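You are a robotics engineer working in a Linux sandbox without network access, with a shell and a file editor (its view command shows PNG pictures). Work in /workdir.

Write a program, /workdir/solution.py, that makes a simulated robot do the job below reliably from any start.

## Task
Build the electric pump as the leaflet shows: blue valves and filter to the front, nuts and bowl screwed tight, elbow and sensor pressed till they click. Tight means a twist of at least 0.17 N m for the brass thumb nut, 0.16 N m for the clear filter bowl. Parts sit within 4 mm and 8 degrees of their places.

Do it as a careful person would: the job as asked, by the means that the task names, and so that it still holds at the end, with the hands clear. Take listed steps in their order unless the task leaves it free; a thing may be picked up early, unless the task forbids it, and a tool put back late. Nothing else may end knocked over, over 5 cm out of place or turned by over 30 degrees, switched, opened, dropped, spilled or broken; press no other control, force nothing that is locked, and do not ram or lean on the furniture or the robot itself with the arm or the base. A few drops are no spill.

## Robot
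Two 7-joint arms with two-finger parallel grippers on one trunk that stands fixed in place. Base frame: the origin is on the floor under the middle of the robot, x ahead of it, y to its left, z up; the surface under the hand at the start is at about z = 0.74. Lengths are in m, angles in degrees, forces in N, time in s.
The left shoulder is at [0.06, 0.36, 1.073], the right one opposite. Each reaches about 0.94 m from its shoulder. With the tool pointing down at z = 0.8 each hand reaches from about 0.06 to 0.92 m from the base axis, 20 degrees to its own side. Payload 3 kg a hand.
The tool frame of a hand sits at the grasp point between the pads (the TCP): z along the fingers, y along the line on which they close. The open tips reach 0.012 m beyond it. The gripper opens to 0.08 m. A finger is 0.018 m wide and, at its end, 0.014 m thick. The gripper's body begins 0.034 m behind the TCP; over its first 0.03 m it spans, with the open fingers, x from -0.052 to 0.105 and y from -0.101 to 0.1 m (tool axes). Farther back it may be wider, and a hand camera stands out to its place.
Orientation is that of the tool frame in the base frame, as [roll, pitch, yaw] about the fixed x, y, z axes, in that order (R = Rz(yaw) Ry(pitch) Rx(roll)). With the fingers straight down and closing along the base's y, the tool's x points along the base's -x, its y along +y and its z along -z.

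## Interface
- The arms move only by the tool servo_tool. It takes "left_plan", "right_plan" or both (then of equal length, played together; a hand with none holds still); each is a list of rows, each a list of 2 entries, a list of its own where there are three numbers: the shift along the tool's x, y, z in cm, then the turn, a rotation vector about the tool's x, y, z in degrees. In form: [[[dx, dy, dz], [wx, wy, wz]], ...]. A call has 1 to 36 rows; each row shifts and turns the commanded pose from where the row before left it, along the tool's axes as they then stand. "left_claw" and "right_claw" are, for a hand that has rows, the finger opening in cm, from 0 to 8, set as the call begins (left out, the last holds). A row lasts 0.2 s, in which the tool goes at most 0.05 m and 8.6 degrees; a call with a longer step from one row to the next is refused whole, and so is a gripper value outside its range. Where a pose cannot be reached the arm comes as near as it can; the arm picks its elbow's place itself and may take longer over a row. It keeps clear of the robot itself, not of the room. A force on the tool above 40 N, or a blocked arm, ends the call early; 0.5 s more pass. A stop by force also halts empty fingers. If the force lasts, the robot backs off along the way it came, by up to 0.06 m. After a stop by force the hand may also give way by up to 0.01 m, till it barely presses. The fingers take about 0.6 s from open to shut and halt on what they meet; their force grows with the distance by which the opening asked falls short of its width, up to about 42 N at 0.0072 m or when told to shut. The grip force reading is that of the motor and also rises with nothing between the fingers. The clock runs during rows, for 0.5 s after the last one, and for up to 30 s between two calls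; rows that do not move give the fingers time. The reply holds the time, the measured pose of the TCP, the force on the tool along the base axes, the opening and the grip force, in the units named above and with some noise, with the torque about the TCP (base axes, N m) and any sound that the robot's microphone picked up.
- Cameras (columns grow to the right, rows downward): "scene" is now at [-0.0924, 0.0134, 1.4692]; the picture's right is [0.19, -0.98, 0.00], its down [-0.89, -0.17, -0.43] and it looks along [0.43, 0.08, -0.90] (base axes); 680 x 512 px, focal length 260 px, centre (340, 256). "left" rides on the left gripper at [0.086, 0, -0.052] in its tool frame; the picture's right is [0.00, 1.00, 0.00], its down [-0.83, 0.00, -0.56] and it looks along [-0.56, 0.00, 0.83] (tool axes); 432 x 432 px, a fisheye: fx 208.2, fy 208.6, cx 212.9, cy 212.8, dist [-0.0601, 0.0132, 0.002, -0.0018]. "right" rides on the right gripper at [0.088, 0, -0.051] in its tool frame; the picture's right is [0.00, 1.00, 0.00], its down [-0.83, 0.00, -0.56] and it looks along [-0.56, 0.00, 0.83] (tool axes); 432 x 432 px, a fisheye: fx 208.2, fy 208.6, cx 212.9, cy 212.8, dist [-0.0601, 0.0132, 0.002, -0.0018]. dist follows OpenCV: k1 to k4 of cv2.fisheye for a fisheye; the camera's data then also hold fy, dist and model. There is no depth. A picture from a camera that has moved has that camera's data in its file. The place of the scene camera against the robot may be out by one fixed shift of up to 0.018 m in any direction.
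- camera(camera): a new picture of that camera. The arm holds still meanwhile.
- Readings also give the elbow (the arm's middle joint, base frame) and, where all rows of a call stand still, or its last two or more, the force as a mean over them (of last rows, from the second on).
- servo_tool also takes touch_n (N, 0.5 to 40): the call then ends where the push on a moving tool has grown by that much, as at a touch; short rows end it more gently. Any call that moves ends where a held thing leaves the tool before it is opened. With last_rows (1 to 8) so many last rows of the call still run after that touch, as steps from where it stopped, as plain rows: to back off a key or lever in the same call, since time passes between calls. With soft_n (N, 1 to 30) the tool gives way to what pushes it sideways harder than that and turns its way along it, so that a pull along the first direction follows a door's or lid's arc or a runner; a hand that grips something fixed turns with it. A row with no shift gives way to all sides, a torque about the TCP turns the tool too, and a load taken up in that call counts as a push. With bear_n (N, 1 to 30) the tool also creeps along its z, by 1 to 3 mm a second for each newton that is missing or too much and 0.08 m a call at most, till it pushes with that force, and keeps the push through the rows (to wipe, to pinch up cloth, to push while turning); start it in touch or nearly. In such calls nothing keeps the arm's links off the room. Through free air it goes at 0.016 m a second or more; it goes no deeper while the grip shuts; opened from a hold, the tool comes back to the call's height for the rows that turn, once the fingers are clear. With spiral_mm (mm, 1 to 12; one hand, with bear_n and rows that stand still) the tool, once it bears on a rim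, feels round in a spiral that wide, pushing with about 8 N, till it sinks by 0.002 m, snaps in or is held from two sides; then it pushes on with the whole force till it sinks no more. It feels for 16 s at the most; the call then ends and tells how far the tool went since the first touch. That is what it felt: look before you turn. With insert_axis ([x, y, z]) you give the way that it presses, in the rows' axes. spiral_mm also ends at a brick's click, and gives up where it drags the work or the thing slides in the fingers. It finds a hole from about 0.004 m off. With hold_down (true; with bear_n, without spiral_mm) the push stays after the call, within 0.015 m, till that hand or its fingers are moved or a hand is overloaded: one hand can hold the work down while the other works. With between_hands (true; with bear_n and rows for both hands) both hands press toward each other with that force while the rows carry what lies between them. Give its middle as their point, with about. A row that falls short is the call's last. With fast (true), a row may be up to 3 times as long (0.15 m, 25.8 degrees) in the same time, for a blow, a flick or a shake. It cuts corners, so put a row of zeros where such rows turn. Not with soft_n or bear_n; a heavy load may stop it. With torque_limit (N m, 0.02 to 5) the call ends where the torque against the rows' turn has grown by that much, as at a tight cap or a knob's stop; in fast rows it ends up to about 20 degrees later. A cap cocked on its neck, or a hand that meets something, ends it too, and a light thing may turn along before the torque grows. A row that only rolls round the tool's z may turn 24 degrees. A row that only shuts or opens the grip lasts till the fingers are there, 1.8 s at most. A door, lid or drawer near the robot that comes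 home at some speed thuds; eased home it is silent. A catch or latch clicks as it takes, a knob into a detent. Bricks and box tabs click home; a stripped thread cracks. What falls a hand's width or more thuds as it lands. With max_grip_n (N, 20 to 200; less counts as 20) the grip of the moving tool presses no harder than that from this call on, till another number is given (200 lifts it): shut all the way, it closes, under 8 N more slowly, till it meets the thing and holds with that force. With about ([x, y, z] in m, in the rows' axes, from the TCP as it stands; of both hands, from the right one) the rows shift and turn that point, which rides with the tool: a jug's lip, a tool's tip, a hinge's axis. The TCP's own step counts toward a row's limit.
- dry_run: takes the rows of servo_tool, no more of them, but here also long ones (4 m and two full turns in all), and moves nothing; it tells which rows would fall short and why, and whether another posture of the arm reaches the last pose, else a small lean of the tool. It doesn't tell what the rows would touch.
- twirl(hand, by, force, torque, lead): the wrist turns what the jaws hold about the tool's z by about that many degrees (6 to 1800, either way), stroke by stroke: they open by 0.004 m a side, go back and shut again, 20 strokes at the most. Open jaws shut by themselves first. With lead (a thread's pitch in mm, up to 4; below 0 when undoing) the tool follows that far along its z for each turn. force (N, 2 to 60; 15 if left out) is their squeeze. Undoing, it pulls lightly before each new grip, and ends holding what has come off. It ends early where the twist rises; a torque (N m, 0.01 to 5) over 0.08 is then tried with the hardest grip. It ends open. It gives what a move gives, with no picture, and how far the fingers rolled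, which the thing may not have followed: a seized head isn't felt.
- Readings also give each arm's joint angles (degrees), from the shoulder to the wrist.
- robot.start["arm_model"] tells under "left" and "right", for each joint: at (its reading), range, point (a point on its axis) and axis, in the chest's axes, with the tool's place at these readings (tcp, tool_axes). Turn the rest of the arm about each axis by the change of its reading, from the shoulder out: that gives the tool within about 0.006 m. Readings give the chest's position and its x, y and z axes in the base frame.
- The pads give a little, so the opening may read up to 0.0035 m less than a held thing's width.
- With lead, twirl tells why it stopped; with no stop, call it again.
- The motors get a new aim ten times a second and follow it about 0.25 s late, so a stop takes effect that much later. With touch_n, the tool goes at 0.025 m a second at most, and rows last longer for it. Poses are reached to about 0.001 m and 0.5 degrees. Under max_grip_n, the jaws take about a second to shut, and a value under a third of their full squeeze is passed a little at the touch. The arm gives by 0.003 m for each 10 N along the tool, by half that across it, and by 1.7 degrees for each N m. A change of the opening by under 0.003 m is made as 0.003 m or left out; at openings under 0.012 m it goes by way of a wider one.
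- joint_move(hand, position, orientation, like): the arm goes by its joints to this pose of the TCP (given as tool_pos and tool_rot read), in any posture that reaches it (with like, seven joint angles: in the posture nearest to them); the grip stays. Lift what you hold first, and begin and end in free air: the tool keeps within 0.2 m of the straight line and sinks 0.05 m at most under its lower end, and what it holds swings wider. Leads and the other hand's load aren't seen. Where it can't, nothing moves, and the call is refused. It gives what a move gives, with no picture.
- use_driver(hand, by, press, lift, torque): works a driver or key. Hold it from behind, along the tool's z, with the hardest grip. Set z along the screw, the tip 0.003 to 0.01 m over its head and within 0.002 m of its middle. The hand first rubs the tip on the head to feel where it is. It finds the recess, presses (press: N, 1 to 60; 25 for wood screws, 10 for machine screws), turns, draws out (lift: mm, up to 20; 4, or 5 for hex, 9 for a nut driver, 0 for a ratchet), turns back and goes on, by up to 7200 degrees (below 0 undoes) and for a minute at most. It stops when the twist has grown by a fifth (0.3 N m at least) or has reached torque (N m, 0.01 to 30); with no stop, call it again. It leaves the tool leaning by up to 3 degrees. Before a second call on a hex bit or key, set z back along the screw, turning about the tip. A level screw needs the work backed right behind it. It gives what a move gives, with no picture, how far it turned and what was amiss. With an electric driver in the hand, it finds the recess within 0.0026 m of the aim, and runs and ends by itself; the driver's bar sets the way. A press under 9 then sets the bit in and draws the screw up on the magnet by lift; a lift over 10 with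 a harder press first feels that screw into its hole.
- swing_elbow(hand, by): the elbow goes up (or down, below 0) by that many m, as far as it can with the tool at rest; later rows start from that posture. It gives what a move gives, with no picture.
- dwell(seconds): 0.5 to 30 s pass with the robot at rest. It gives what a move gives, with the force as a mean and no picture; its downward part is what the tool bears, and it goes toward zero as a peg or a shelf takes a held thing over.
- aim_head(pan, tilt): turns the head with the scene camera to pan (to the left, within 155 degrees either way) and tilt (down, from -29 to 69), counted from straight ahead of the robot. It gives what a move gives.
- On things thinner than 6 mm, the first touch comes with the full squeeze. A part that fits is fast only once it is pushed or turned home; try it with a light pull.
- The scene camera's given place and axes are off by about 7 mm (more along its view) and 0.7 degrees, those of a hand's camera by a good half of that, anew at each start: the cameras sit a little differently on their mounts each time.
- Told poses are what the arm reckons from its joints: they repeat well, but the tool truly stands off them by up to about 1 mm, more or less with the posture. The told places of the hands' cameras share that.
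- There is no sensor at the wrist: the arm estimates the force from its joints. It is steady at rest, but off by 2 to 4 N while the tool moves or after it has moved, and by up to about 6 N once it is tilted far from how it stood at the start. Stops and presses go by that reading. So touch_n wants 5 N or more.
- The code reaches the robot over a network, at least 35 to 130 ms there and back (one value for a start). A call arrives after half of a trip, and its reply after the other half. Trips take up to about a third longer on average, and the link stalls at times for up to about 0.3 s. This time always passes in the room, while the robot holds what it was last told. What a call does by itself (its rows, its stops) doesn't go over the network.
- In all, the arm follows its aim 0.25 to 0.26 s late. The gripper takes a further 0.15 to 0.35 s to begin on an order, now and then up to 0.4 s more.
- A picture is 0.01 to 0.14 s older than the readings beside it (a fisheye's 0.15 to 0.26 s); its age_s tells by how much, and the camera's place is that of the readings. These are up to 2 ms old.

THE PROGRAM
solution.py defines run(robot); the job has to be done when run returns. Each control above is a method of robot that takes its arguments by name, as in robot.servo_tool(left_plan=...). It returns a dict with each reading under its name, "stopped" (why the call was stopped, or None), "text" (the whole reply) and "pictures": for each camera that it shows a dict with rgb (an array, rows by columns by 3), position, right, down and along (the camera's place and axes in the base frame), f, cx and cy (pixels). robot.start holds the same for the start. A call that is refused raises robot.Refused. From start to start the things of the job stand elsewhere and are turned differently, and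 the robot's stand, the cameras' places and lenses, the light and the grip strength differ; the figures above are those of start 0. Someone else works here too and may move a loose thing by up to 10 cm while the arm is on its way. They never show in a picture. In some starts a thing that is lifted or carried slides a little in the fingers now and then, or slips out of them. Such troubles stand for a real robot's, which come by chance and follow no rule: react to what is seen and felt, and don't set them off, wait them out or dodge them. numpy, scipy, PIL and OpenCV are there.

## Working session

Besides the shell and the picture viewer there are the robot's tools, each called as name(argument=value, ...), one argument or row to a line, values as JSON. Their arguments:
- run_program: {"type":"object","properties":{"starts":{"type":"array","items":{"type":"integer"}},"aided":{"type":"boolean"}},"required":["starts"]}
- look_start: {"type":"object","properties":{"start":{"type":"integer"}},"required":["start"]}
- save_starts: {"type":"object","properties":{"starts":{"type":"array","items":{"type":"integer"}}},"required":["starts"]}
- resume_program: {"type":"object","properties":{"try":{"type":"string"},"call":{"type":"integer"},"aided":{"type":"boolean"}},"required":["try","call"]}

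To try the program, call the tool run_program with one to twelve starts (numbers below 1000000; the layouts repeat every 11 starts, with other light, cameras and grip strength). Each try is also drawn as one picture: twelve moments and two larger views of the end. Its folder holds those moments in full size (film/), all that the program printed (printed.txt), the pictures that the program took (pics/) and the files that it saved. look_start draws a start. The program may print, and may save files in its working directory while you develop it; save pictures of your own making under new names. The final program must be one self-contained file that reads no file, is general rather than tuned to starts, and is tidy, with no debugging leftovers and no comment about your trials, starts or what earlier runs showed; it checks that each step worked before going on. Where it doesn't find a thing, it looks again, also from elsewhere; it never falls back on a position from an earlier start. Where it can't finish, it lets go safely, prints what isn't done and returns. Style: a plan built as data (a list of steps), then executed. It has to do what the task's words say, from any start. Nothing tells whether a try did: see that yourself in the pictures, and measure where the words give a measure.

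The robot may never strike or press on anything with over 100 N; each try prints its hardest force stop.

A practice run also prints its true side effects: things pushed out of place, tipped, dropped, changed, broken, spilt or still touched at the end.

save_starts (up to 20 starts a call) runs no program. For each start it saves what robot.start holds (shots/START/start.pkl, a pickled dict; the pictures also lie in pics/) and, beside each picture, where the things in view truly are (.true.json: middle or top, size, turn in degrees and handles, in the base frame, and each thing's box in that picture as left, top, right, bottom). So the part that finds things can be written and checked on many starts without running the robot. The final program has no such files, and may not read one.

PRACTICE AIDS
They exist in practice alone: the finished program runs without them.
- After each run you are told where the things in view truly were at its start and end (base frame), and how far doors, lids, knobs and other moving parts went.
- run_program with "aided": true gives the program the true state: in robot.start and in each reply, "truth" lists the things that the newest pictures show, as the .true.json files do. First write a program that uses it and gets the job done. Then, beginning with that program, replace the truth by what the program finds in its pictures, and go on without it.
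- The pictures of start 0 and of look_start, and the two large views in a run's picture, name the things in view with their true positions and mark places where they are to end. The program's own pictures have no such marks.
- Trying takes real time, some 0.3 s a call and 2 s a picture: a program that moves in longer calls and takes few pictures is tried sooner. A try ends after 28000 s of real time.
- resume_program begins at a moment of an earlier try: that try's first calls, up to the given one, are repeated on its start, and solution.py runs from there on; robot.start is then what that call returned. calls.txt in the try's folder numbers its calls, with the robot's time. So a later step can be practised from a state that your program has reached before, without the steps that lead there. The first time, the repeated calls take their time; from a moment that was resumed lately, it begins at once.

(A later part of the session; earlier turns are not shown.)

run_program(
  starts=[403,408,411,414],
  aided=true,
)

```text
start 403: the program ran to its end; ended at 1384 s after 410 calls; force stops 1, the hardest at 40 N; side effects: none; picture: runs/018_start403/film.png
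truly, at the start (base frame, m): brass drive hub middle [0.5, 0.29, 0.748], turned 127.0 degrees; steel bearing middle [0.368, 0.223, 0.745], turned -115.0 degrees; grey drive housing middle [0.347, 0.33, 0.75], turned -104.0 degrees; black diaphragm middle [0.601, -0.022, 0.758], turned -83.0 degrees; orange piston middle [0.592, 0.168, 0.747], turned 127.0 degrees; orange piston middle [0.453, -0.025, 0.755], turned 152.0 degrees; cream valve plate middle [0.465, 0.394, 0.749], turned -107.0 degrees; blue inlet valve middle [0.368, -0.009, 0.758], turned -83.0 degrees; blue inlet valve middle [0.381, -0.118, 0.758], turned -83.0 degrees; red outlet valve middle [0.374, -0.063, 0.758], turned -83.0 degrees; red outlet valve middle [0.385, -0.155, 0.757], turned 114.0 degrees; black pump head middle [0.419, 0.575, 0.756], turned -6.0 degrees; gauze filter middle [0.587, -0.119, 0.766], turned -83.0 degrees; brass thumb nut middle [0.452, -0.125, 0.755], turned 137.0 degrees; brass thumb nut middle [0.508, -0.129, 0.755], turned -83.0 degrees; clear filter bowl middle [0.62, -0.181, 0.766], turned -83.0 degrees
truly, at the end (base frame, m): grey drive housing middle [0.494, 0.161, 0.851], turned -90.0 degrees; black diaphragm middle [0.494, 0.16, 0.863], turned -90.0 degrees; cream valve plate middle [0.494, 0.16, 0.875], turned -90.0 degrees; black pump head middle [0.488, 0.159, 0.9], turned -90.0 degrees; gauze filter middle [0.446, 0.159, 0.92], turned 39.0 degrees; brass thumb nut middle [0.494, 0.118, 0.911], turned -23.0 degrees; brass thumb nut middle [0.494, 0.202, 0.911], turned 161.0 degrees; clear filter bowl middle [0.447, 0.159, 0.926], turned -46.0 degrees; white hose elbow middle [0.536, 0.149, 0.918], turned -88.0 degrees; green pressure sensor middle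 [0.495, 0.159, 0.918], turned 98.0 degrees; black ribbed grip middle [0.374, -0.51, 0.75], turned -90.0 degrees; white pump barrel middle [0.464, -0.58, 0.785], turned -90.0 degrees; chrome spout middle [0.43, -0.42, 0.758], turned -90.0 degrees
The pump is built.

start 408: the program ran to its end; ended at 2019 s after 597 calls; force stops 0; side effects: none; picture: runs/018_start408/film.png
truly, at the start (base frame, m): brass drive hub middle [0.586, 0.16, 0.748], turned 25.0 degrees; steel bearing middle [0.85, 0.168, 0.745], turned 16.0 degrees; grey drive housing middle [0.571, 0.257, 0.75], turned 33.0 degrees; black diaphragm middle [0.847, 0.014, 0.758], turned -90.0 degrees; orange piston middle [0.609, -0.231, 0.747], turned 99.0 degrees; orange piston middle [0.592, -0.149, 0.755], turned -127.0 degrees; cream valve plate middle [0.674, 0.391, 0.749], turned -99.0 degrees; blue inlet valve middle [0.617, -0.057, 0.758], turned -90.0 degrees; red outlet valve middle [0.617, -0.112, 0.758], turned -90.0 degrees; black pump head middle [0.625, 0.609, 0.756], turned 151.0 degrees; gauze filter middle [0.822, -0.081, 0.766], turned -90.0 degrees; brass thumb nut middle [0.677, -0.082, 0.755], turned -90.0 degrees; brass thumb nut middle [0.742, -0.082, 0.755], turned -90.0 degrees; clear filter bowl middle [0.86, -0.156, 0.766], turned 158.0 degrees; white hose elbow middle [0.677, -0.158, 0.769], turned -90.0 degrees; green pressure sensor middle [0.742, -0.147, 0.762], turned -90.0 degrees
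truly, at the end (base frame, m): grey drive housing middle [0.695, 0.21, 0.851], turned 90.0 degrees; black diaphragm middle [0.695, 0.209, 0.863], turned -90.0 degrees; cream valve plate middle [0.694, 0.209, 0.875], turned -90.0 degrees; black pump head middle [0.687, 0.211, 0.9], turned -89.0 degrees; gauze filter middle [0.646, 0.21, 0.92], turned -43.0 degrees; brass thumb nut middle [0.694, 0.252, 0.911], turned 18.0 degrees; brass thumb nut middle [0.694, 0.168, 0.911], turned 155.0 degrees; clear filter bowl middle [0.646, 0.21, 0.926], turned 163.0 degrees; white hose elbow middle [0.734, 0.201, 0.918], turned -91.0 degrees; green pressure sensor middle [0.696, 0.016, 0.761], turned -104.0 degrees
diaphragm on the housing: the diaphragm is no longer there
left piston: the piston is no longer there
sensor in the middle port: the sensor slipped out of the fingers
sensor in the middle port: the sensor lies otherwise than it seemed
sensor in the middle port: the sensor lies otherwise than it seemed
sensor in the middle port: the sensor lies otherwise than it seemed
sensor in the middle port: there is no way to take the sensor
sensor in the middle port: the sensor lies otherwise than it seemed
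sensor in the middle port: there is no way to take the sensor
sensor in the middle port: the sensor lies otherwise than it seemed
sensor in the middle port: the sensor lies otherwise than it seemed
sensor in the middle port: the sensor lies otherwise than it seemed
sensor in the middle port: the sensor is no longer there
sensor in the middle port: the sensor is no longer there
sensor in the middle port: the sensor is no longer there
Stopped: too many setbacks.  Not done: sensor in the middle port.

start 411: the program ran to its end; ended at 1346 s after 422 calls; force stops 0; side effects: none; picture: runs/018_start411/film.png
truly, at the start (base frame, m): brass drive hub middle [0.845, -0.149, 0.748], turned 114.0 degrees; steel bearing middle [0.551, 0.152, 0.745], turned -22.0 degrees; grey drive housing middle [0.592, 0.45, 0.75], turned 138.0 degrees; black diaphragm middle [0.759, -0.03, 0.758], turned -90.0 degrees; orange piston middle [0.607, -0.045, 0.755], turned -34.0 degrees; orange piston middle [0.482, 0.085, 0.747], turned 170.0 degrees; cream valve plate middle [0.619, 0.29, 0.749], turned -74.0 degrees; blue inlet valve middle [0.545, 0.015, 0.757], turned 24.0 degrees; blue inlet valve middle [0.529, -0.1, 0.758], turned -90.0 degrees; red outlet valve middle [0.529, -0.045, 0.758], turned -90.0 degrees; red outlet valve middle [0.529, -0.155, 0.758], turned -90.0 degrees; black pump head middle [0.61, 0.602, 0.756], turned 12.0 degrees; gauze filter middle [0.734, -0.125, 0.766], turned -90.0 degrees; brass thumb nut middle [0.589, -0.125, 0.755], turned -90.0 degrees; brass thumb nut middle [0.654, -0.125, 0.755], turned -90.0 degrees; clear filter bowl middle [0.759, -0.19, 0.766], turned -90.0 degrees
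truly, at the end (base frame, m): grey drive housing middle [0.644, 0.159, 0.851], turned 90.0 degrees; black diaphragm middle [0.643, 0.16, 0.863], turned -90.0 degrees; cream valve plate middle [0.643, 0.16, 0.875], turned -90.0 degrees; black pump head middle [0.638, 0.159, 0.9], turned -90.0 degrees; gauze filter middle [0.597, 0.159, 0.92], turned -128.0 degrees; brass thumb nut middle [0.644, 0.118, 0.911], turned 108.0 degrees; brass thumb nut middle [0.644, 0.202, 0.911], turned 155.0 degrees; clear filter bowl middle [0.597, 0.159, 0.926], turned -37.0 degrees; white hose elbow middle [0.684, 0.149, 0.918], turned -101.0 degrees; green pressure sensor middle [0.645, 0.159, 0.918], turned 89.0 degrees
bearing on the hub: the bearing slipped out of the fingers
valve plate, blue rings to the front: the fingers missed the valve plate
valve plate, blue rings to the front: the valve plate is no longer there
The pump is built.

start 414: the program ran to its end; ended at 1327 s after 404 calls; force stops 0; side effects: none; picture: runs/018_start414/film.png
truly, at the start (base frame, m): brass drive hub middle [0.5, 0.29, 0.748], turned 127.0 degrees; steel bearing middle [0.368, 0.223, 0.745], turned -115.0 degrees; grey drive housing middle [0.347, 0.33, 0.75], turned -104.0 degrees; black diaphragm middle [0.601, -0.022, 0.758], turned -83.0 degrees; orange piston middle [0.592, 0.168, 0.747], turned 127.0 degrees; orange piston middle [0.453, -0.025, 0.755], turned 152.0 degrees; cream valve plate middle [0.465, 0.394, 0.749], turned -107.0 degrees; blue inlet valve middle [0.368, -0.009, 0.758], turned -83.0 degrees; blue inlet valve middle [0.381, -0.118, 0.758], turned -83.0 degrees; red outlet valve middle [0.374, -0.063, 0.758], turned -83.0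 degrees; red outlet valve middle [0.385, -0.155, 0.757], turned 114.0 degrees; black pump head middle [0.419, 0.575, 0.756], turned -6.0 degrees; gauze filter middle [0.587, -0.119, 0.766], turned -83.0 degrees; brass thumb nut middle [0.452, -0.125, 0.755], turned 137.0 degrees; brass thumb nut middle [0.508, -0.129, 0.755], turned -83.0 degrees; clear filter bowl middle [0.62, -0.181, 0.766], turned -83.0 degrees
truly, at the end (base frame, m): grey drive housing middle [0.494, 0.159, 0.851], turned -90.0 degrees; black diaphragm middle [0.494, 0.159, 0.863], turned -90.0 degrees; cream valve plate middle [0.493, 0.159, 0.875], turned -90.0 degrees; black pump head middle [0.488, 0.16, 0.9], turned -90.0 degrees; gauze filter middle [0.446, 0.16, 0.92], turned 35.0 degrees; brass thumb nut middle [0.494, 0.118, 0.911], turned -20.0 degrees; brass thumb nut middle [0.494, 0.202, 0.911], turned 163.0 degrees; clear filter bowl middle [0.447, 0.16, 0.926], turned -44.0 degrees; white hose elbow middle [0.536, 0.15, 0.918], turned -89.0 degrees; green pressure sensor middle [0.495, 0.16, 0.918], turned 88.0 degrees; black ribbed grip middle [0.374, -0.51, 0.75], turned -90.0 degrees; white pump barrel middle [0.464, -0.58, 0.785], turned -90.0 degrees; chrome spout middle [0.43, -0.42, 0.758], turned -90.0 degrees
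The pump is built.
```

```bash
cd /workdir; cat /tmp/plan6.txt; cat runs/018_start403/log.txt | cut -c1-190
```

```text
6 cpu 114 t 696.8 hubR3(0,0) beaR10(0,0) cpu13 houL7(10,10) diaR5(10,10) pisR6(10,10) pisR6(0,0) SLIDE valve plate left [  7. -34.] c5 lean 6 plaL6(0,0) cpu14 valL4(0,0) valL17(11,90)>[ 16. -12.] valR4(0,0) valL4(0,0) valR5(10,10) heaL2(0,0) nutL5(0,0) nutL5(0,0) filR1(0,0) bowR1(0,0) elbL1(0,0) senR4(0,0) cpu11
32 57s survey pump [494.1 160.4 841.1] -89.9 missing [] cpu 50
32 57s == hub on the shaft cpu 50
32 57s take hub [-131.    5.] right c9 40 40 (0, 0, 0)
36 97s   saw hub 0.87 moved 4 e[-0.1 -0.3  3.5] tilt 0/0
44 117s   held w20.1 before e[0.5 0.3 2.9] tilt 1/1 after e[1.3 0.4 2.9] tilt 4/1
47 122s     servo  z 868.7 w 20.1 [ 6.7  3.1 -0.2] TOUCH  
48 126s     servo {'bear_n': 10, 'spiral_mm': 4} z 863.2 w 19.8 [ 3.1 -0.3  3.4] it sank and bears again, or is held from two sides  
49 127s     servo  z 863.2 w 19.8 [3.2 0.7 2.4] TOUCH  
50 133s     servo {'bear_n': 10, 'spiral_mm': 4} z 863.2 w 19.8 [2.1 1.  0.4] it sank and bears again, or is held from two sides  
50 133s   in 3.0
55 139s   inspect 0.85 [-0.1 -1.   0. ] e[-0.  -0.6  0.4] tilt 0/0
55 139s == bearing on the hub cpu 60
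55 139s take bearing [ -63. -126.] right c5 0 0 (0, 0, 2.8)
59 157s   saw bearing 0.57 moved 2 e[ 0.5 -0.2  2.2] tilt 0/0
67 178s   held w33.7 before e[ 0.2 -0.1  2. ] tilt 0/0 after e[-0.1 -0.1  1.9] tilt 1/0
70 183s     servo  z 862.8 w 33.7 [0.8 0.7 1.1] TOUCH  
71 190s     servo {'bear_n': 10, 'spiral_mm': 4} z 862.8 w 33.7 [ 1.2  2.1 -0.6] it sank and bears again, or is held from two sides  
71 190s   in 2.9
76 196s   inspect 0.51 [ 0.6 -0.8  3. ] e[0.8 0.6 2.3] tilt 0/0
76 196s == housing on the studs cpu 75
76 196s take housing [-170. -146.] right c6 10 10 (0, 0, 0)
80 208s   saw housing 0.87 moved 1 e[ 0.  -0.5  1.6] tilt 0/0 yaw -0
87 222s   held w55.4 before e[ 0.1 -1.2  1.5] tilt 0/0 yaw -0 after e[-0.3 -0.8  1.3] tilt 0/0 yaw 0
90 232s     servo  z 884.3 w 55.4 [ 0.8 -0.1 -1.8] TOUCH  
91 251s     servo {'bear_n': 10, 'spiral_mm': 4} z 864.3 w 55.4 [-2.6  5.   6.1]   
91 251s   in 1.1
96 257s   inspect 0.78 [ 0.3 -1.1  0. ] e[ 0.4  0.3 -0. ] tilt 0/0 yaw -0
96 257s == diaphragm on the housing cpu 80
96 257s take diaphragm [183. 107.] left c5 10 10 (0, 0, 19.8)
101 274s   saw diaphragm 0.89 moved 1 e[-0.1  0.   0.5] tilt 0/0 yaw -0
108 291s   held w55.1 before e[-0.2 -0.3  0.2] tilt 0/0 yaw -0 after e[-0.6 -0.5  0.8] tilt 0/0 yaw 0
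111 296s     servo  z 934.9 w 55.1 [ 0.1 -0.8  0.8] TOUCH  
112 303s     servo {'bear_n': 10, 'spiral_mm': 4} z 875.3 w 55.1 [0.1 0.1 1.1] it sank and bears again, or is held from two sides  
112 303s   in 0.7
117 309s   inspect 0.85 [-1.3  0.   0.1] e[-0.2  0.4  0.4] tilt 0/0 yaw 0
117 309s == left piston cpu 90
117 309s take piston [186. -41.] left c5 0 0 (-16, 0, 19.8)
121 322s   saw piston 0.91 moved 1 e[0.4 0.4 0.4] tilt 0/0
128 338s   held w21.8 before e[-0.3  0.5  0.2] tilt 0/0 after e[-0.3  0.5  0.2] tilt 0/0
131 342s     servo  z 885.1 w 21.8 [0.8 0.5 1.7] TOUCH  
132 350s     servo {'bear_n': 10, 'spiral_mm': 4} z 881.7 w 21.8 [ 2.6 -0.5  2.8] it sank and bears again, or is held from two sides  
132 350s   in 0.7
137 355s   inspect 0.82 [-2.2  1.7  1.5] e[-0.   1.1  0.7] tilt 0/0
137 355s == right piston cpu 97
137 355s slide piston [-8. 99.] right c6 [19.9 -2.1] 1
140 385s   saw piston 0.78 moved 1 e[ 0.5 -0.7  0.4] tilt 0/0
143 392s     servo  z 767.9 w 79.9 [0.  0.4 0.5] TOUCH  
144 400s     servo {'bear_n': 5} z 767.7 w 79.9 [2.  2.2 4.7]   
145 402s take piston [13. 96.] left c12 30 30 (16, 0, 19.8)
151 424s   saw piston 0.79 moved 4 e[0.1 0.6 0.4] tilt 0/0
159 444s   held w22.1 before e[ 0.2 -0.1  0.1] tilt 0/2 after e[ 0.2 -0.1  0.1] tilt 0/2
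162 448s     servo  z 882.1 w 22.1 [-2.2  0.3 -0.1] TOUCH  
162 448s   in 0.5
167 454s   inspect 0.78 [-1.1  0.8  0. ] e[-0.9  0.2 -0.8] tilt 0/0
167 454s == valve plate, blue rings to the front cpu 123
167 454s take valve plate [-235.  -29.] left c9 10 10 (0, 0, 24.8)
171 462s   saw valve plate 0.96 moved 1 e[-0.5  0.2  0. ] tilt 0/0 yaw 0
178 477s   held w55.4 before e[ 0.2 -0.3  0.5] tilt 0/0 yaw 0 after e[-0.6  0.4  1.3] tilt 0/0 yaw -0
181 487s     servo  z 890.5 w 55.4 [ 0.7 -0.7  0.1] TOUCH  
181 487s   in 1.0
186 493s   inspect 0.90 [-0.   1.   1.5] e[-0.9  0.4  1.3] tilt 0/0 yaw 0
186 493s == left red valve cpu 126
186 493s take red valve [ 316. -109.] left c4 0 0 (-16, 12, 36.4)
190 504s   saw red valve 0.81 moved 1 e[-0.5  0.6 -0.6] tilt 0/0
197 519s   held w10.9 before e[ 0.2  0.6 -0.5] tilt 0/2 after e[0.2 0.3 0.2] tilt 0/2
200 523s     servo  z 903.8 w 10.9 [ 0.  -1.9  0.4] TOUCH  
201 530s     servo {'bear_n': 10, 'spiral_mm': 4} z 898.8 w 10.9 [ 1.5  0.8 -0.7] it sank and bears again, or is held from two sides  
201 530s   in 0.9
206 536s   inspect 0.66 [-1.1  0.9  0. ] e[-0.   2.4 -0.2] tilt 0/0
206 536s == right red valve cpu 133
206 536s take red valve [ 223. -120.] left c4 0 0 (16, 12, 36.4)
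210 546s   saw red valve 0.84 moved 1 e[ 0.3  0.2 -0.1] tilt 0/0
217 561s   held w10.9 before e[ 0.1  0.3 -1. ] tilt 0/2 after e[ 0.  -0.1  0.3] tilt 0/2
220 565s     servo  z 905.5 w 10.9 [-0.9 -1.2  1.9] TOUCH  
221 569s     servo {'bear_n': 10, 'spiral_mm': 4} z 899.4 w 10.9 [1.5 0.4 1.5] it sank and bears again, or is held from two sides  
221 569s   in 0.3
226 574s   inspect 0.63 [1. 1. 0.] e[ 1.2  2.4 -0.2] tilt 0/0
226 574s == left blue valve cpu 138
226 574s take blue valve [ 279. -114.] left c4 0 0 (-16, -12, 36.4)
230 588s   saw blue valve 0.71 moved 1 e[ 0.  -0.2 -0.1] tilt 0/0
237 602s   held w10.6 before e[ 0.6 -0.2 -0.4] tilt 0/1 after e[ 1.1 -0.1  1.1] tilt 0/1
240 607s     servo  z 900.4 w 10.6 [-0.7 -0.3  0.6] TOUCH  
240 607s   in 1.4
245 613s   inspect 0.75 [-0.6  0.4  0. ] e[ 0.6  0.8 -0.2] tilt 0/0
245 613s == right blue valve cpu 146
245 613s take blue valve [ 168. -126.] right c5 10 10 (16, -12, 36.4)
250 628s   saw blue valve 0.68 moved 2 e[ 1.2 -0.3 -0.1] tilt 0/0
257 642s   held w10.9 before e[ 0.8 -1.   0.3] tilt 0/0 after e[ 1.  -1.   0.9] tilt 0/0
260 646s     servo  z 905.5 w 10.9 [0.3 0.6 0.5] TOUCH  
261 650s     servo {'bear_n': 10, 'spiral_mm': 4} z 899.5 w 10.9 [0.5 0.  2.3] it sank and bears again, or is held from two sides  
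261 650s   in 0.7
266 655s   inspect 0.70 [-1.3  0.6  0.7] e[-0.2  0.   0.5] tilt 0/0
266 655s == pump head, filter socket to the front cpu 152
266 655s take pump head [-416.  -76.] left c3 10 10 (0, 0, 42.8)
271 669s   saw pump head 0.72 moved 2 e[-0.1  0.  -0.2] tilt 0/0 yaw -0
278 686s   held w55.8 before e[ 0.1 -0.6 -0. ] tilt 0/0 yaw 0 after e[-0.7  0.   1.5] tilt 1/0 yaw -0
281 694s     servo  z 905.6 w 55.8 [1.7 1.  2.2] TOUCH  
281 694s   in 1.4
286 700s   inspect 0.82 [-0.5  0.1  1.5] e[-0.4  0.5  1.1] tilt 0/0 yaw 0
286 700s == left thumb nut cpu 157
286 700s take thumb nut [289.  14.] left c5 0 0 (-42, 0, 69.5)
290 711s   saw thumb nut 0.93 moved 0 e[0.3 0.5 0.4] tilt 0/0
297 727s   held w23.8 before e[ 0.  -0.2 -0.1] tilt 0/0 after e[-0.3 -0.1  0.9] tilt 0/0
300 731s     servo  z 939.6 w 23.8 [ 0.4 -0.8 -0.1] TOUCH  
301 740s     servo {'bear_n': 10, 'spiral_mm': 4} z 928.1 w 23.8 [-0.8 -0.6  0.6] it sank and bears again, or is held from two sides  
301 740s   in -1.4
302 805s     twirl {'by': 1800} z 924.8 w 37.6 [0.5 0.3 1.3]   1060.0
303 868s     twirl {'by': 1800} z 924.7 w 37.6 [-0.7 -1.1  0.2]   880.0
304 905s     twirl {'by': 1800} z 924.6 w 37.6 [0.3 0.7 1.6] the twist at the wrist rose to the torque asked for  250.0
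306 908s == right thumb nut cpu 163
306 908s take thumb nut [286. -42.] left c5 0 0 (42, 0, 69.5)
310 916s   saw thumb nut 0.95 moved 1 e[0.8 0.4 0.4] tilt 0/0
317 933s   held w23.8 before e[-0.1 -0.8 -0.4] tilt 0/0 after e[-0.4 -1.   0.1] tilt 0/0
320 938s     servo  z 929.6 w 23.8 [0.1 0.8 0.8] TOUCH  
321 944s     servo {'bear_n': 10, 'spiral_mm': 4} z 929.4 w 23.8 [0.5 2.  1.1] it sank and bears again, or is held from two sides  
321 944s   in -0.2
322 1009s     twirl {'by': 1800} z 927.6 w 37.6 [ 0.1 -0.2  1.5]   1030.0
323 1072s     twirl {'by': 1800} z 924.6 w 37.6 [1.8 0.6 0.8]   900.0
324 1108s     twirl {'by': 1800} z 924.1 w 37.6 [-0.5 -2.6  0.4] the twist at the wrist rose to the torque asked for  250.0
326 1111s == filter in its socket cpu 165
326 1111s take filter [280.  94.] left c1 0 0 (0, -48, 61)
330 1126s   saw filter 0.79 moved 3 e[-0.1  1.1  0. ] tilt 0/0
337 1143s   held w24.8 before e[-0.  -0.7 -0.2] tilt 0/0 after e[-0.  -0.7 -0.2] tilt 0/0
340 1147s     servo  z 946.5 w 24.8 [0.  0.5 1. ] TOUCH  
341 1152s     servo {'bear_n': 10, 'spiral_mm': 4} z 932.3 w 24.8 [0.1 1.7 0.3] it sank and bears again, or is held from two sides  
341 1152s   in -0.4
346 1157s   inspect 0.26 [ 0.3 -0.6 -1.5] e[ 0.4  0.7 -1.5] tilt 0/0
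352 1166s == bowl over the filter cpu 176
352 1166s take bowl [341. 125.] right c1 0 0 (0, -48, 73.7)
357 1178s   saw bowl 0.88 moved 3 e[ 2.4 -1.1 -1.5] tilt 0/0
364 1193s   held w41.9 before e[ 1.5 -1.3 -1.6] tilt 0/0 after e[ 1.8 -1.   0.2] tilt 1/0
367 1200s     servo  z 943.3 w 41.9 [ 0.2 -0.1  1. ] TOUCH  
368 1206s     servo {'bear_n': 10, 'spiral_mm': 4} z 942.0 w 41.3 [ 0.2  0.4 -0.7] the force on the tool passed its limit at 40 N (the readings are from after the   
368 1206s   in 0.5
369 1269s     twirl {'by': 1224.0} z 935.9 w 63.4 [0.2 1.  0.5] the twist at the wrist rose to the torque asked for  672.0
371 1272s == elbow in the rear port cpu 179
371 1272s take elbow [371. -42.] left c1 0 0 (0, 41, 56.8)
376 1290s   saw elbow 0.73 moved 1 e[-0.5  0.7 -0. ] tilt 0/0 yaw -2
383 1306s   held w20.8 before e[-0.   1.2 -0.2] tilt 0/0 yaw -2 after e[-0.   1.2 -0.2] tilt 0/0 yaw -2
386 1312s     servo  z 933.4 w 20.8 [3.2 0.4 0.8] TOUCH  
386 1312s   in 1.7
387 1314s     servo {'bear_n': 20} z 932.1 w 20.8 [ 0.   4.3 17.9]  snap 
389 1318s == sensor in the middle port cpu 188
389 1318s take sensor [353.  21.] left c4 0 0 (0, 0, 61.8)
393 1333s   saw sensor 0.67 moved 2 (no truth)
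400 1354s   held w24.4 before (no truth) after (no truth)
403 1358s     servo  z 944.3 w 24.4 [1.4 0.1 0.5] TOUCH  
404 1363s     servo {'bear_n': 10, 'spiral_mm': 4} z 938.6 w 24.4 [0.  1.4 1.9] it sank and bears again, or is held from two sides  
405 1364s     servo  z 938.5 w 24.4 [-0.2  2.7  2.1] TOUCH  
406 1371s     servo {'bear_n': 10, 'spiral_mm': 4} z 937.0 w 24.4 [2.7 1.2 1.6] it sank and bears again, or is held from two sides snap 
406 1371s   in 2.2
407 1374s     servo {'bear_n': 20} z 937.0 w 24.4 [-5.4  5.7 19.8]   
409 1378s !! The pump is built.
410 1384s end cpu 201 mem 1293
```

View /workdir/runs/018_start403/film.png

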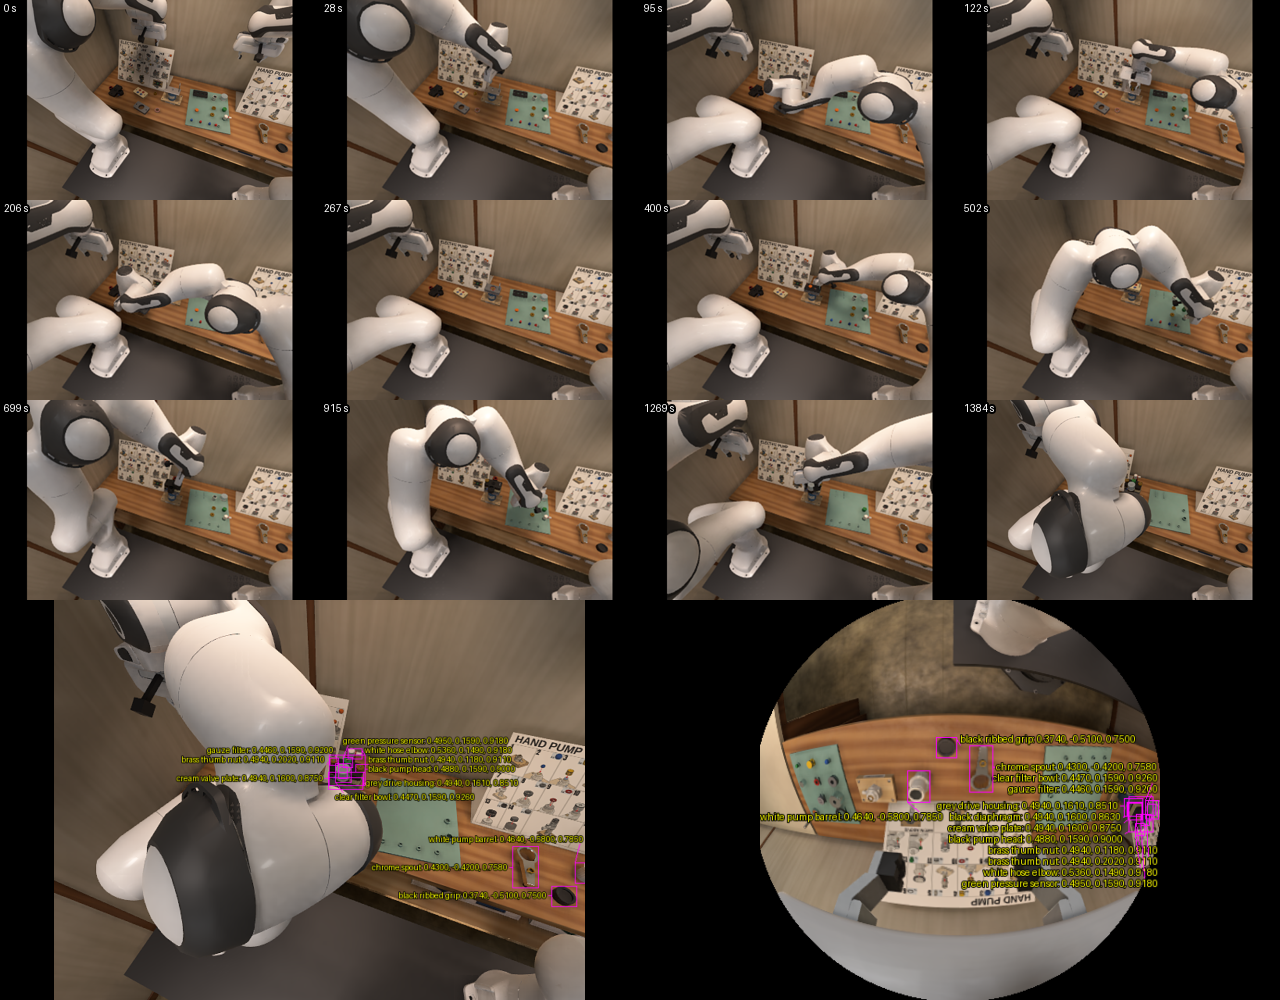

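```bash
cd /workdir/runs; grep -v "TOUCH\|it sank\|twirl\| in -\?[0-9]" 018_start411/log.txt | cut -c1-150 | sed -n '1,200p' | grep -v "^[0-9]* [0-9]*s ==" ; echo; grep -A14 "== elbow" 018_start414/log.txt | cut -c1-150
```

```text
32 55s survey pump [644.1 160.  841.1] -90.0 missing [] cpu 54
32 55s     valve plate 0.46 e[  8.3 -30.1  -0. ] tilt 0/0 yaw -1
32 55s take hub [310. 201.] right c14 40 40 (0, 0, 0)
36 94s   saw hub 0.85 moved 2 e[-0.2 -0.4  2.2] tilt 0/0
43 108s   held w19.9 before e[-0.5  0.1  1.7] tilt 0/0 after e[-0.9 -0.1 -0.3] tilt 4/0
51 120s   inspect 0.90 [-0.2 -0.7  1.5] e[-0.1 -0.7  1.8] tilt 0/0
51 120s take bearing [  9. -93.] right c5 0 0 (0, 0, 2.8)
55 142s   saw bearing 0.59 moved 2 e[ 0.2 -0.2  2.5] tilt 0/0
61 154s     servo  z 956.0 w 0.0 [-2.2  0.9  0.3] the held thing left the tool thud 
68 163s   FOUND bearing [  1. -76.] 0.70 e[-0.1 -1.   0.5] tilt 0/0
68 163s !! bearing on the hub: the bearing slipped out of the fingers
68 163s take bearing [  1. -76.] right c12 40 40 (0, 0, 2.8)
72 190s   saw bearing 0.72 moved 0 e[-0.3 -0.6  0.5] tilt 0/0
79 204s   held w33.3 before e[ 0.1  0.1 -0.4] tilt 0/0 after e[-0.2 -0.7 -0.4] tilt 0/0
87 216s   inspect 0.73 [ 0.9 -0.2  1.5] e[ 0.1 -1.2  0.8] tilt 0/0
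87 216s take housing [-290.  -53.] left c8 10 10 (0, 0, 0)
92 238s   saw housing 0.87 moved 1 e[-0.7 -0.3  1.1] tilt 0/0 yaw 0
99 252s   held w55.1 before e[-0.3  0.9  8.6] tilt 0/0 yaw -0 after e[-0.6 -0.   1.5] tilt 0/0 yaw -0
107 268s   inspect 0.79 [ 0.5 -0.4  0. ] e[ 0.7  0.6 -0.1] tilt 0/0 yaw 0
107 268s take diaphragm [190. 115.] right c5 10 10 (0, 0, 19.8)
112 282s   saw diaphragm 0.91 moved 1 e[ 0.4 -0.4  1.7] tilt 0/0 yaw -0
119 297s   held w55.3 before e[ 0.1 -0.6  1. ] tilt 0/0 yaw -0 after e[0.1 0.3 1.2] tilt 0/0 yaw -0
127 312s   inspect 0.88 [ 0.7 -0.2  0. ] e[ 0.8 -0.1  0.3] tilt 0/0 yaw -0
127 312s take piston [206. -37.] left c5 0 0 (-16, 0, 19.8)
129 330s     swing {'by': np.float64(0.06546067695080388)} z 1149.5 w 61.1 [ 0.5 -0.2  1.4]   
133 336s   saw piston 0.89 moved 1 e[0.6 0.6 0.4] tilt 0/0
140 352s   held w22.4 before e[ 0.3  0.2 -0.2] tilt 0/0 after e[ 0.3  0.2 -0.2] tilt 0/0
148 362s   inspect 0.87 [-0.9  0.4  1.5] e[0.3 0.5 0.7] tilt 0/0
148 362s take piston [  76. -161.] right c5 0 0 (16, 0, 19.8)
153 376s   saw piston 0.92 moved 1 e[ 0.8 -0.3  0.4] tilt 0/0
160 391s   held w22.0 before e[-0.9  0.8  0.2] tilt 0/0 after e[-0.9  0.8  0.2] tilt 0/0
168 401s   inspect 0.94 [ 0.7  0.5 -1.5] e[ 0.8  1.5 -2.3] tilt 0/0
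168 401s take valve plate [-124.  -23.] left c11 10 10 (0, 0, 24.8)
173 413s   saw valve plate 0.86 moved 7 e[ -2.3 -38.8   2.4] tilt 0/0 yaw -1
179 425s !! valve plate, blue rings to the front: the fingers missed the valve plate
179 425s take valve plate [-130.  -26.] left c7 10 10 (0, 0, 24.8)
183 429s   LOST valve plate 0.86 moved 0 e[ -4.3 -79.8   2.4] tilt 0/0 yaw -3
183 429s   FOUND valve plate [-210.  -21.] 0.87 e[0.1 0.3 3.1] tilt 0/0 yaw 0
183 429s !! valve plate, blue rings to the front: the valve plate is no longer there
183 429s take valve plate [-210.  -21.] left c10 20 20 (0, 0, 24.8)
187 435s   saw valve plate 0.89 moved 2 e[-0.4  0.2  1.4] tilt 0/0 yaw -0
194 449s   held w54.9 before e[0.  0.2 5. ] tilt 0/1 yaw 0 after e[-0.   0.1  1.4] tilt 1/1 yaw 0
202 463s   inspect 0.91 [ 0.2 -0.1  1.5] e[-0.7 -0.1  1.3] tilt 0/0 yaw 0
202 463s take red valve [ 205. -114.] left c4 0 0 (-16, 12, 36.4)
206 476s   saw red valve 0.86 moved 1 e[ 0.9  0.4 -0.1] tilt 0/0
213 491s   held w10.7 before e[ 0.9 -0.3 -0.2] tilt 0/2 after e[ 0.9 -0.7  1. ] tilt 0/2
222 507s   inspect 0.65 [0.1 0.  0. ] e[ 1.2  1.1 -0.2] tilt 0/0
222 507s take red valve [ 315. -114.] left c4 0 0 (16, 12, 36.4)
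226 516s   saw red valve 0.82 moved 0 e[ 1.  -0.2 -0.1] tilt 0/0
233 531s   held w10.7 before e[ 0.5 -0.4 -1. ] tilt 0/0 after e[ 0.5 -0.6  0.4] tilt 0/0
241 541s   inspect 0.65 [0.5 0.2 0. ] e[ 1.6  0.2 -0.2] tilt 0/0
241 541s take blue valve [144. -98.] left c4 0 0 (-16, -12, 36.4)
245 553s   saw blue valve 0.79 moved 1 e[ 0.3  0.  -0.6] tilt 0/0
252 566s   held w10.7 before e[ 0.1 -0.1 -0.5] tilt 0/2 after e[ 0.2 -0.   0.6] tilt 0/2
260 576s   inspect 0.71 [-0.8  0.6  0. ] e[ 0.3  0.7 -0.2] tilt 0/0
260 576s take blue valve [ 261. -114.] left c5 0 0 (16, -12, 36.4)
264 590s   saw blue valve 0.70 moved 0 e[ 1.  -0.7 -0.1] tilt 0/0
271 605s   held w10.7 before e[ 1.4 -0.4 -1. ] tilt 0/0 after e[ 1.5 -0.3 -0.5] tilt 0/0
279 615s   inspect 0.67 [-1.   1.7  1.5] e[-0.9  2.8  1.3] tilt 0/0
279 615s take pump head [-442.  -35.] left c2 0 0 (0, 0, 42.8)
283 627s   saw pump head 0.76 moved 1 e[-0.1 -0.2  0.9] tilt 0/0 yaw 0
290 643s   held w55.9 before e[-0.5 -0.2  1.3] tilt 0/0 yaw -0 after e[-0.4 -0.1  2. ] tilt 0/0 yaw -1
298 656s   inspect 0.84 [-0.8 -0.9  1.5] e[-0.8  0.1  1. ] tilt 0/0 yaw 0
298 656s take thumb nut [285.  11.] left c5 0 0 (-42, 0, 69.5)
302 665s   saw thumb nut 0.89 moved 1 e[1.4 0.3 0.4] tilt 0/0
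309 680s   held w24.1 before e[-0.1 -0.6 -0. ] tilt 0/1 after e[-0.3 -0.9  1.8] tilt 0/1
318 858s take thumb nut [286. -54.] left c5 0 0 (42, 0, 69.5)
322 867s   saw thumb nut 0.95 moved 1 e[1.  0.7 0.4] tilt 0/0
329 883s   held w23.7 before e[-0.3  0.1 -0.6] tilt 0/0 after e[-0.5 -0.3  1.6] tilt 1/0
338 1054s take filter [285.  90.] right c2 2 0 (0, -48, 61)
343 1071s   saw filter 0.79 moved 1 e[ 0.8 -0.3  1.7] tilt 2/0
350 1085s   held w24.3 before e[-0.1  0.8  1.6] tilt 0/1 after e[-0.8  1.1  1.9] tilt 4/1
358 1096s   inspect 0.59 [ 0.8 -0.4  1.5] e[-0.   0.6  1.5] tilt 0/0
358 1096s take bowl [350. 116.] right c1 0 0 (0, -48, 73.7)
362 1105s   saw bowl 0.86 moved 0 e[ 0.8 -0.3 -0.3] tilt 0/0
369 1120s   held w41.9 before e[-0.2 -0.  -0.1] tilt 0/0 after e[-0.   0.3  1.6] tilt 1/0
376 1199s take elbow [361. -54.] left c1 0 0 (0, 41, 56.8)
381 1217s   saw elbow 0.63 moved 1 e[1.  0.4 1.4] tilt 0/0 yaw 1
388 1232s   held w20.9 before e[2.6 0.2 4.1] tilt 0/3 yaw 13 after e[2.6 0.2 4.1] tilt 0/3 yaw 13
394 1258s     servo {'bear_n': 10, 'spiral_mm': 4} z 936.6 w 20.9 [-6.8  2.6  9.3]   
397 1267s     servo {'bear_n': 20} z 936.1 w 20.9 [-1.9  2.1 19.7]   
398 1270s     servo {'bear_n': 30} z 935.3 w 20.9 [-6.8  4.7 29.7]  snap 
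400 1274s take sensor [350.  11.] right c4 0 0 (0, 0, 61.8)
405 1297s   saw sensor 0.69 moved 1 e[0.5 0.7 4.6] tilt 0/0 yaw -1
412 1317s   held w24.7 before e[0.5 0.2 4.2] tilt 0/0 yaw -1 after e[ 1.1 -0.3  3.9] tilt 4/0 yaw 2
419 1336s     servo {'bear_n': 20} z 936.0 w 24.6 [-11.3 -11.4  20. ]  snap 
421 1340s !! The pump is built.
422 1346s end cpu 216 mem 1319

365 1210s == elbow in the rear port cpu 182
365 1210s take elbow [371. -43.] left c1 0 0 (0, 41, 56.8)
370 1226s   saw elbow 0.70 moved 0 e[-0.6 -0.1  0.3] tilt 0/0 yaw -1
377 1241s   held w20.9 before e[-0.5  0.4  0.7] tilt 0/0 yaw -1 after e[-0.5  0.4  0.7] tilt 0/0 yaw -1
380 1246s     servo  z 934.6 w 20.9 [1.1 0.1 0.7] TOUCH  
380 1246s   in 1.7
381 1249s     servo {'bear_n': 20} z 933.3 w 20.9 [-3.5  3.4 22.1]  snap 
383 1253s == sensor in the middle port cpu 189
383 1253s take sensor [353.  21.] left c4 0 0 (0, 0, 61.8)
387 1269s   saw sensor 0.66 moved 2 (no truth)
394 1288s   held w24.2 before (no truth) after (no truth)
397 1292s     servo  z 943.3 w 24.2 [ 1.8 -0.2  0.5] TOUCH  
398 1300s     servo {'bear_n': 10, 'spiral_mm': 4} z 937.1 w 24.2 [ 3.9 -0.7 -1.3] it sank and bears again, or is held from two sides snap 
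399 1301s     servo  z 937.1 w 24.2 [ 1.5 -0.5  0.7] TOUCH  
400 1314s     servo {'bear_n': 10, 'spiral_mm': 4} z 937.1 w 24.2 [ 1.4 -0.1 -0.2] it sank and bears again, or is held from two sides  
```

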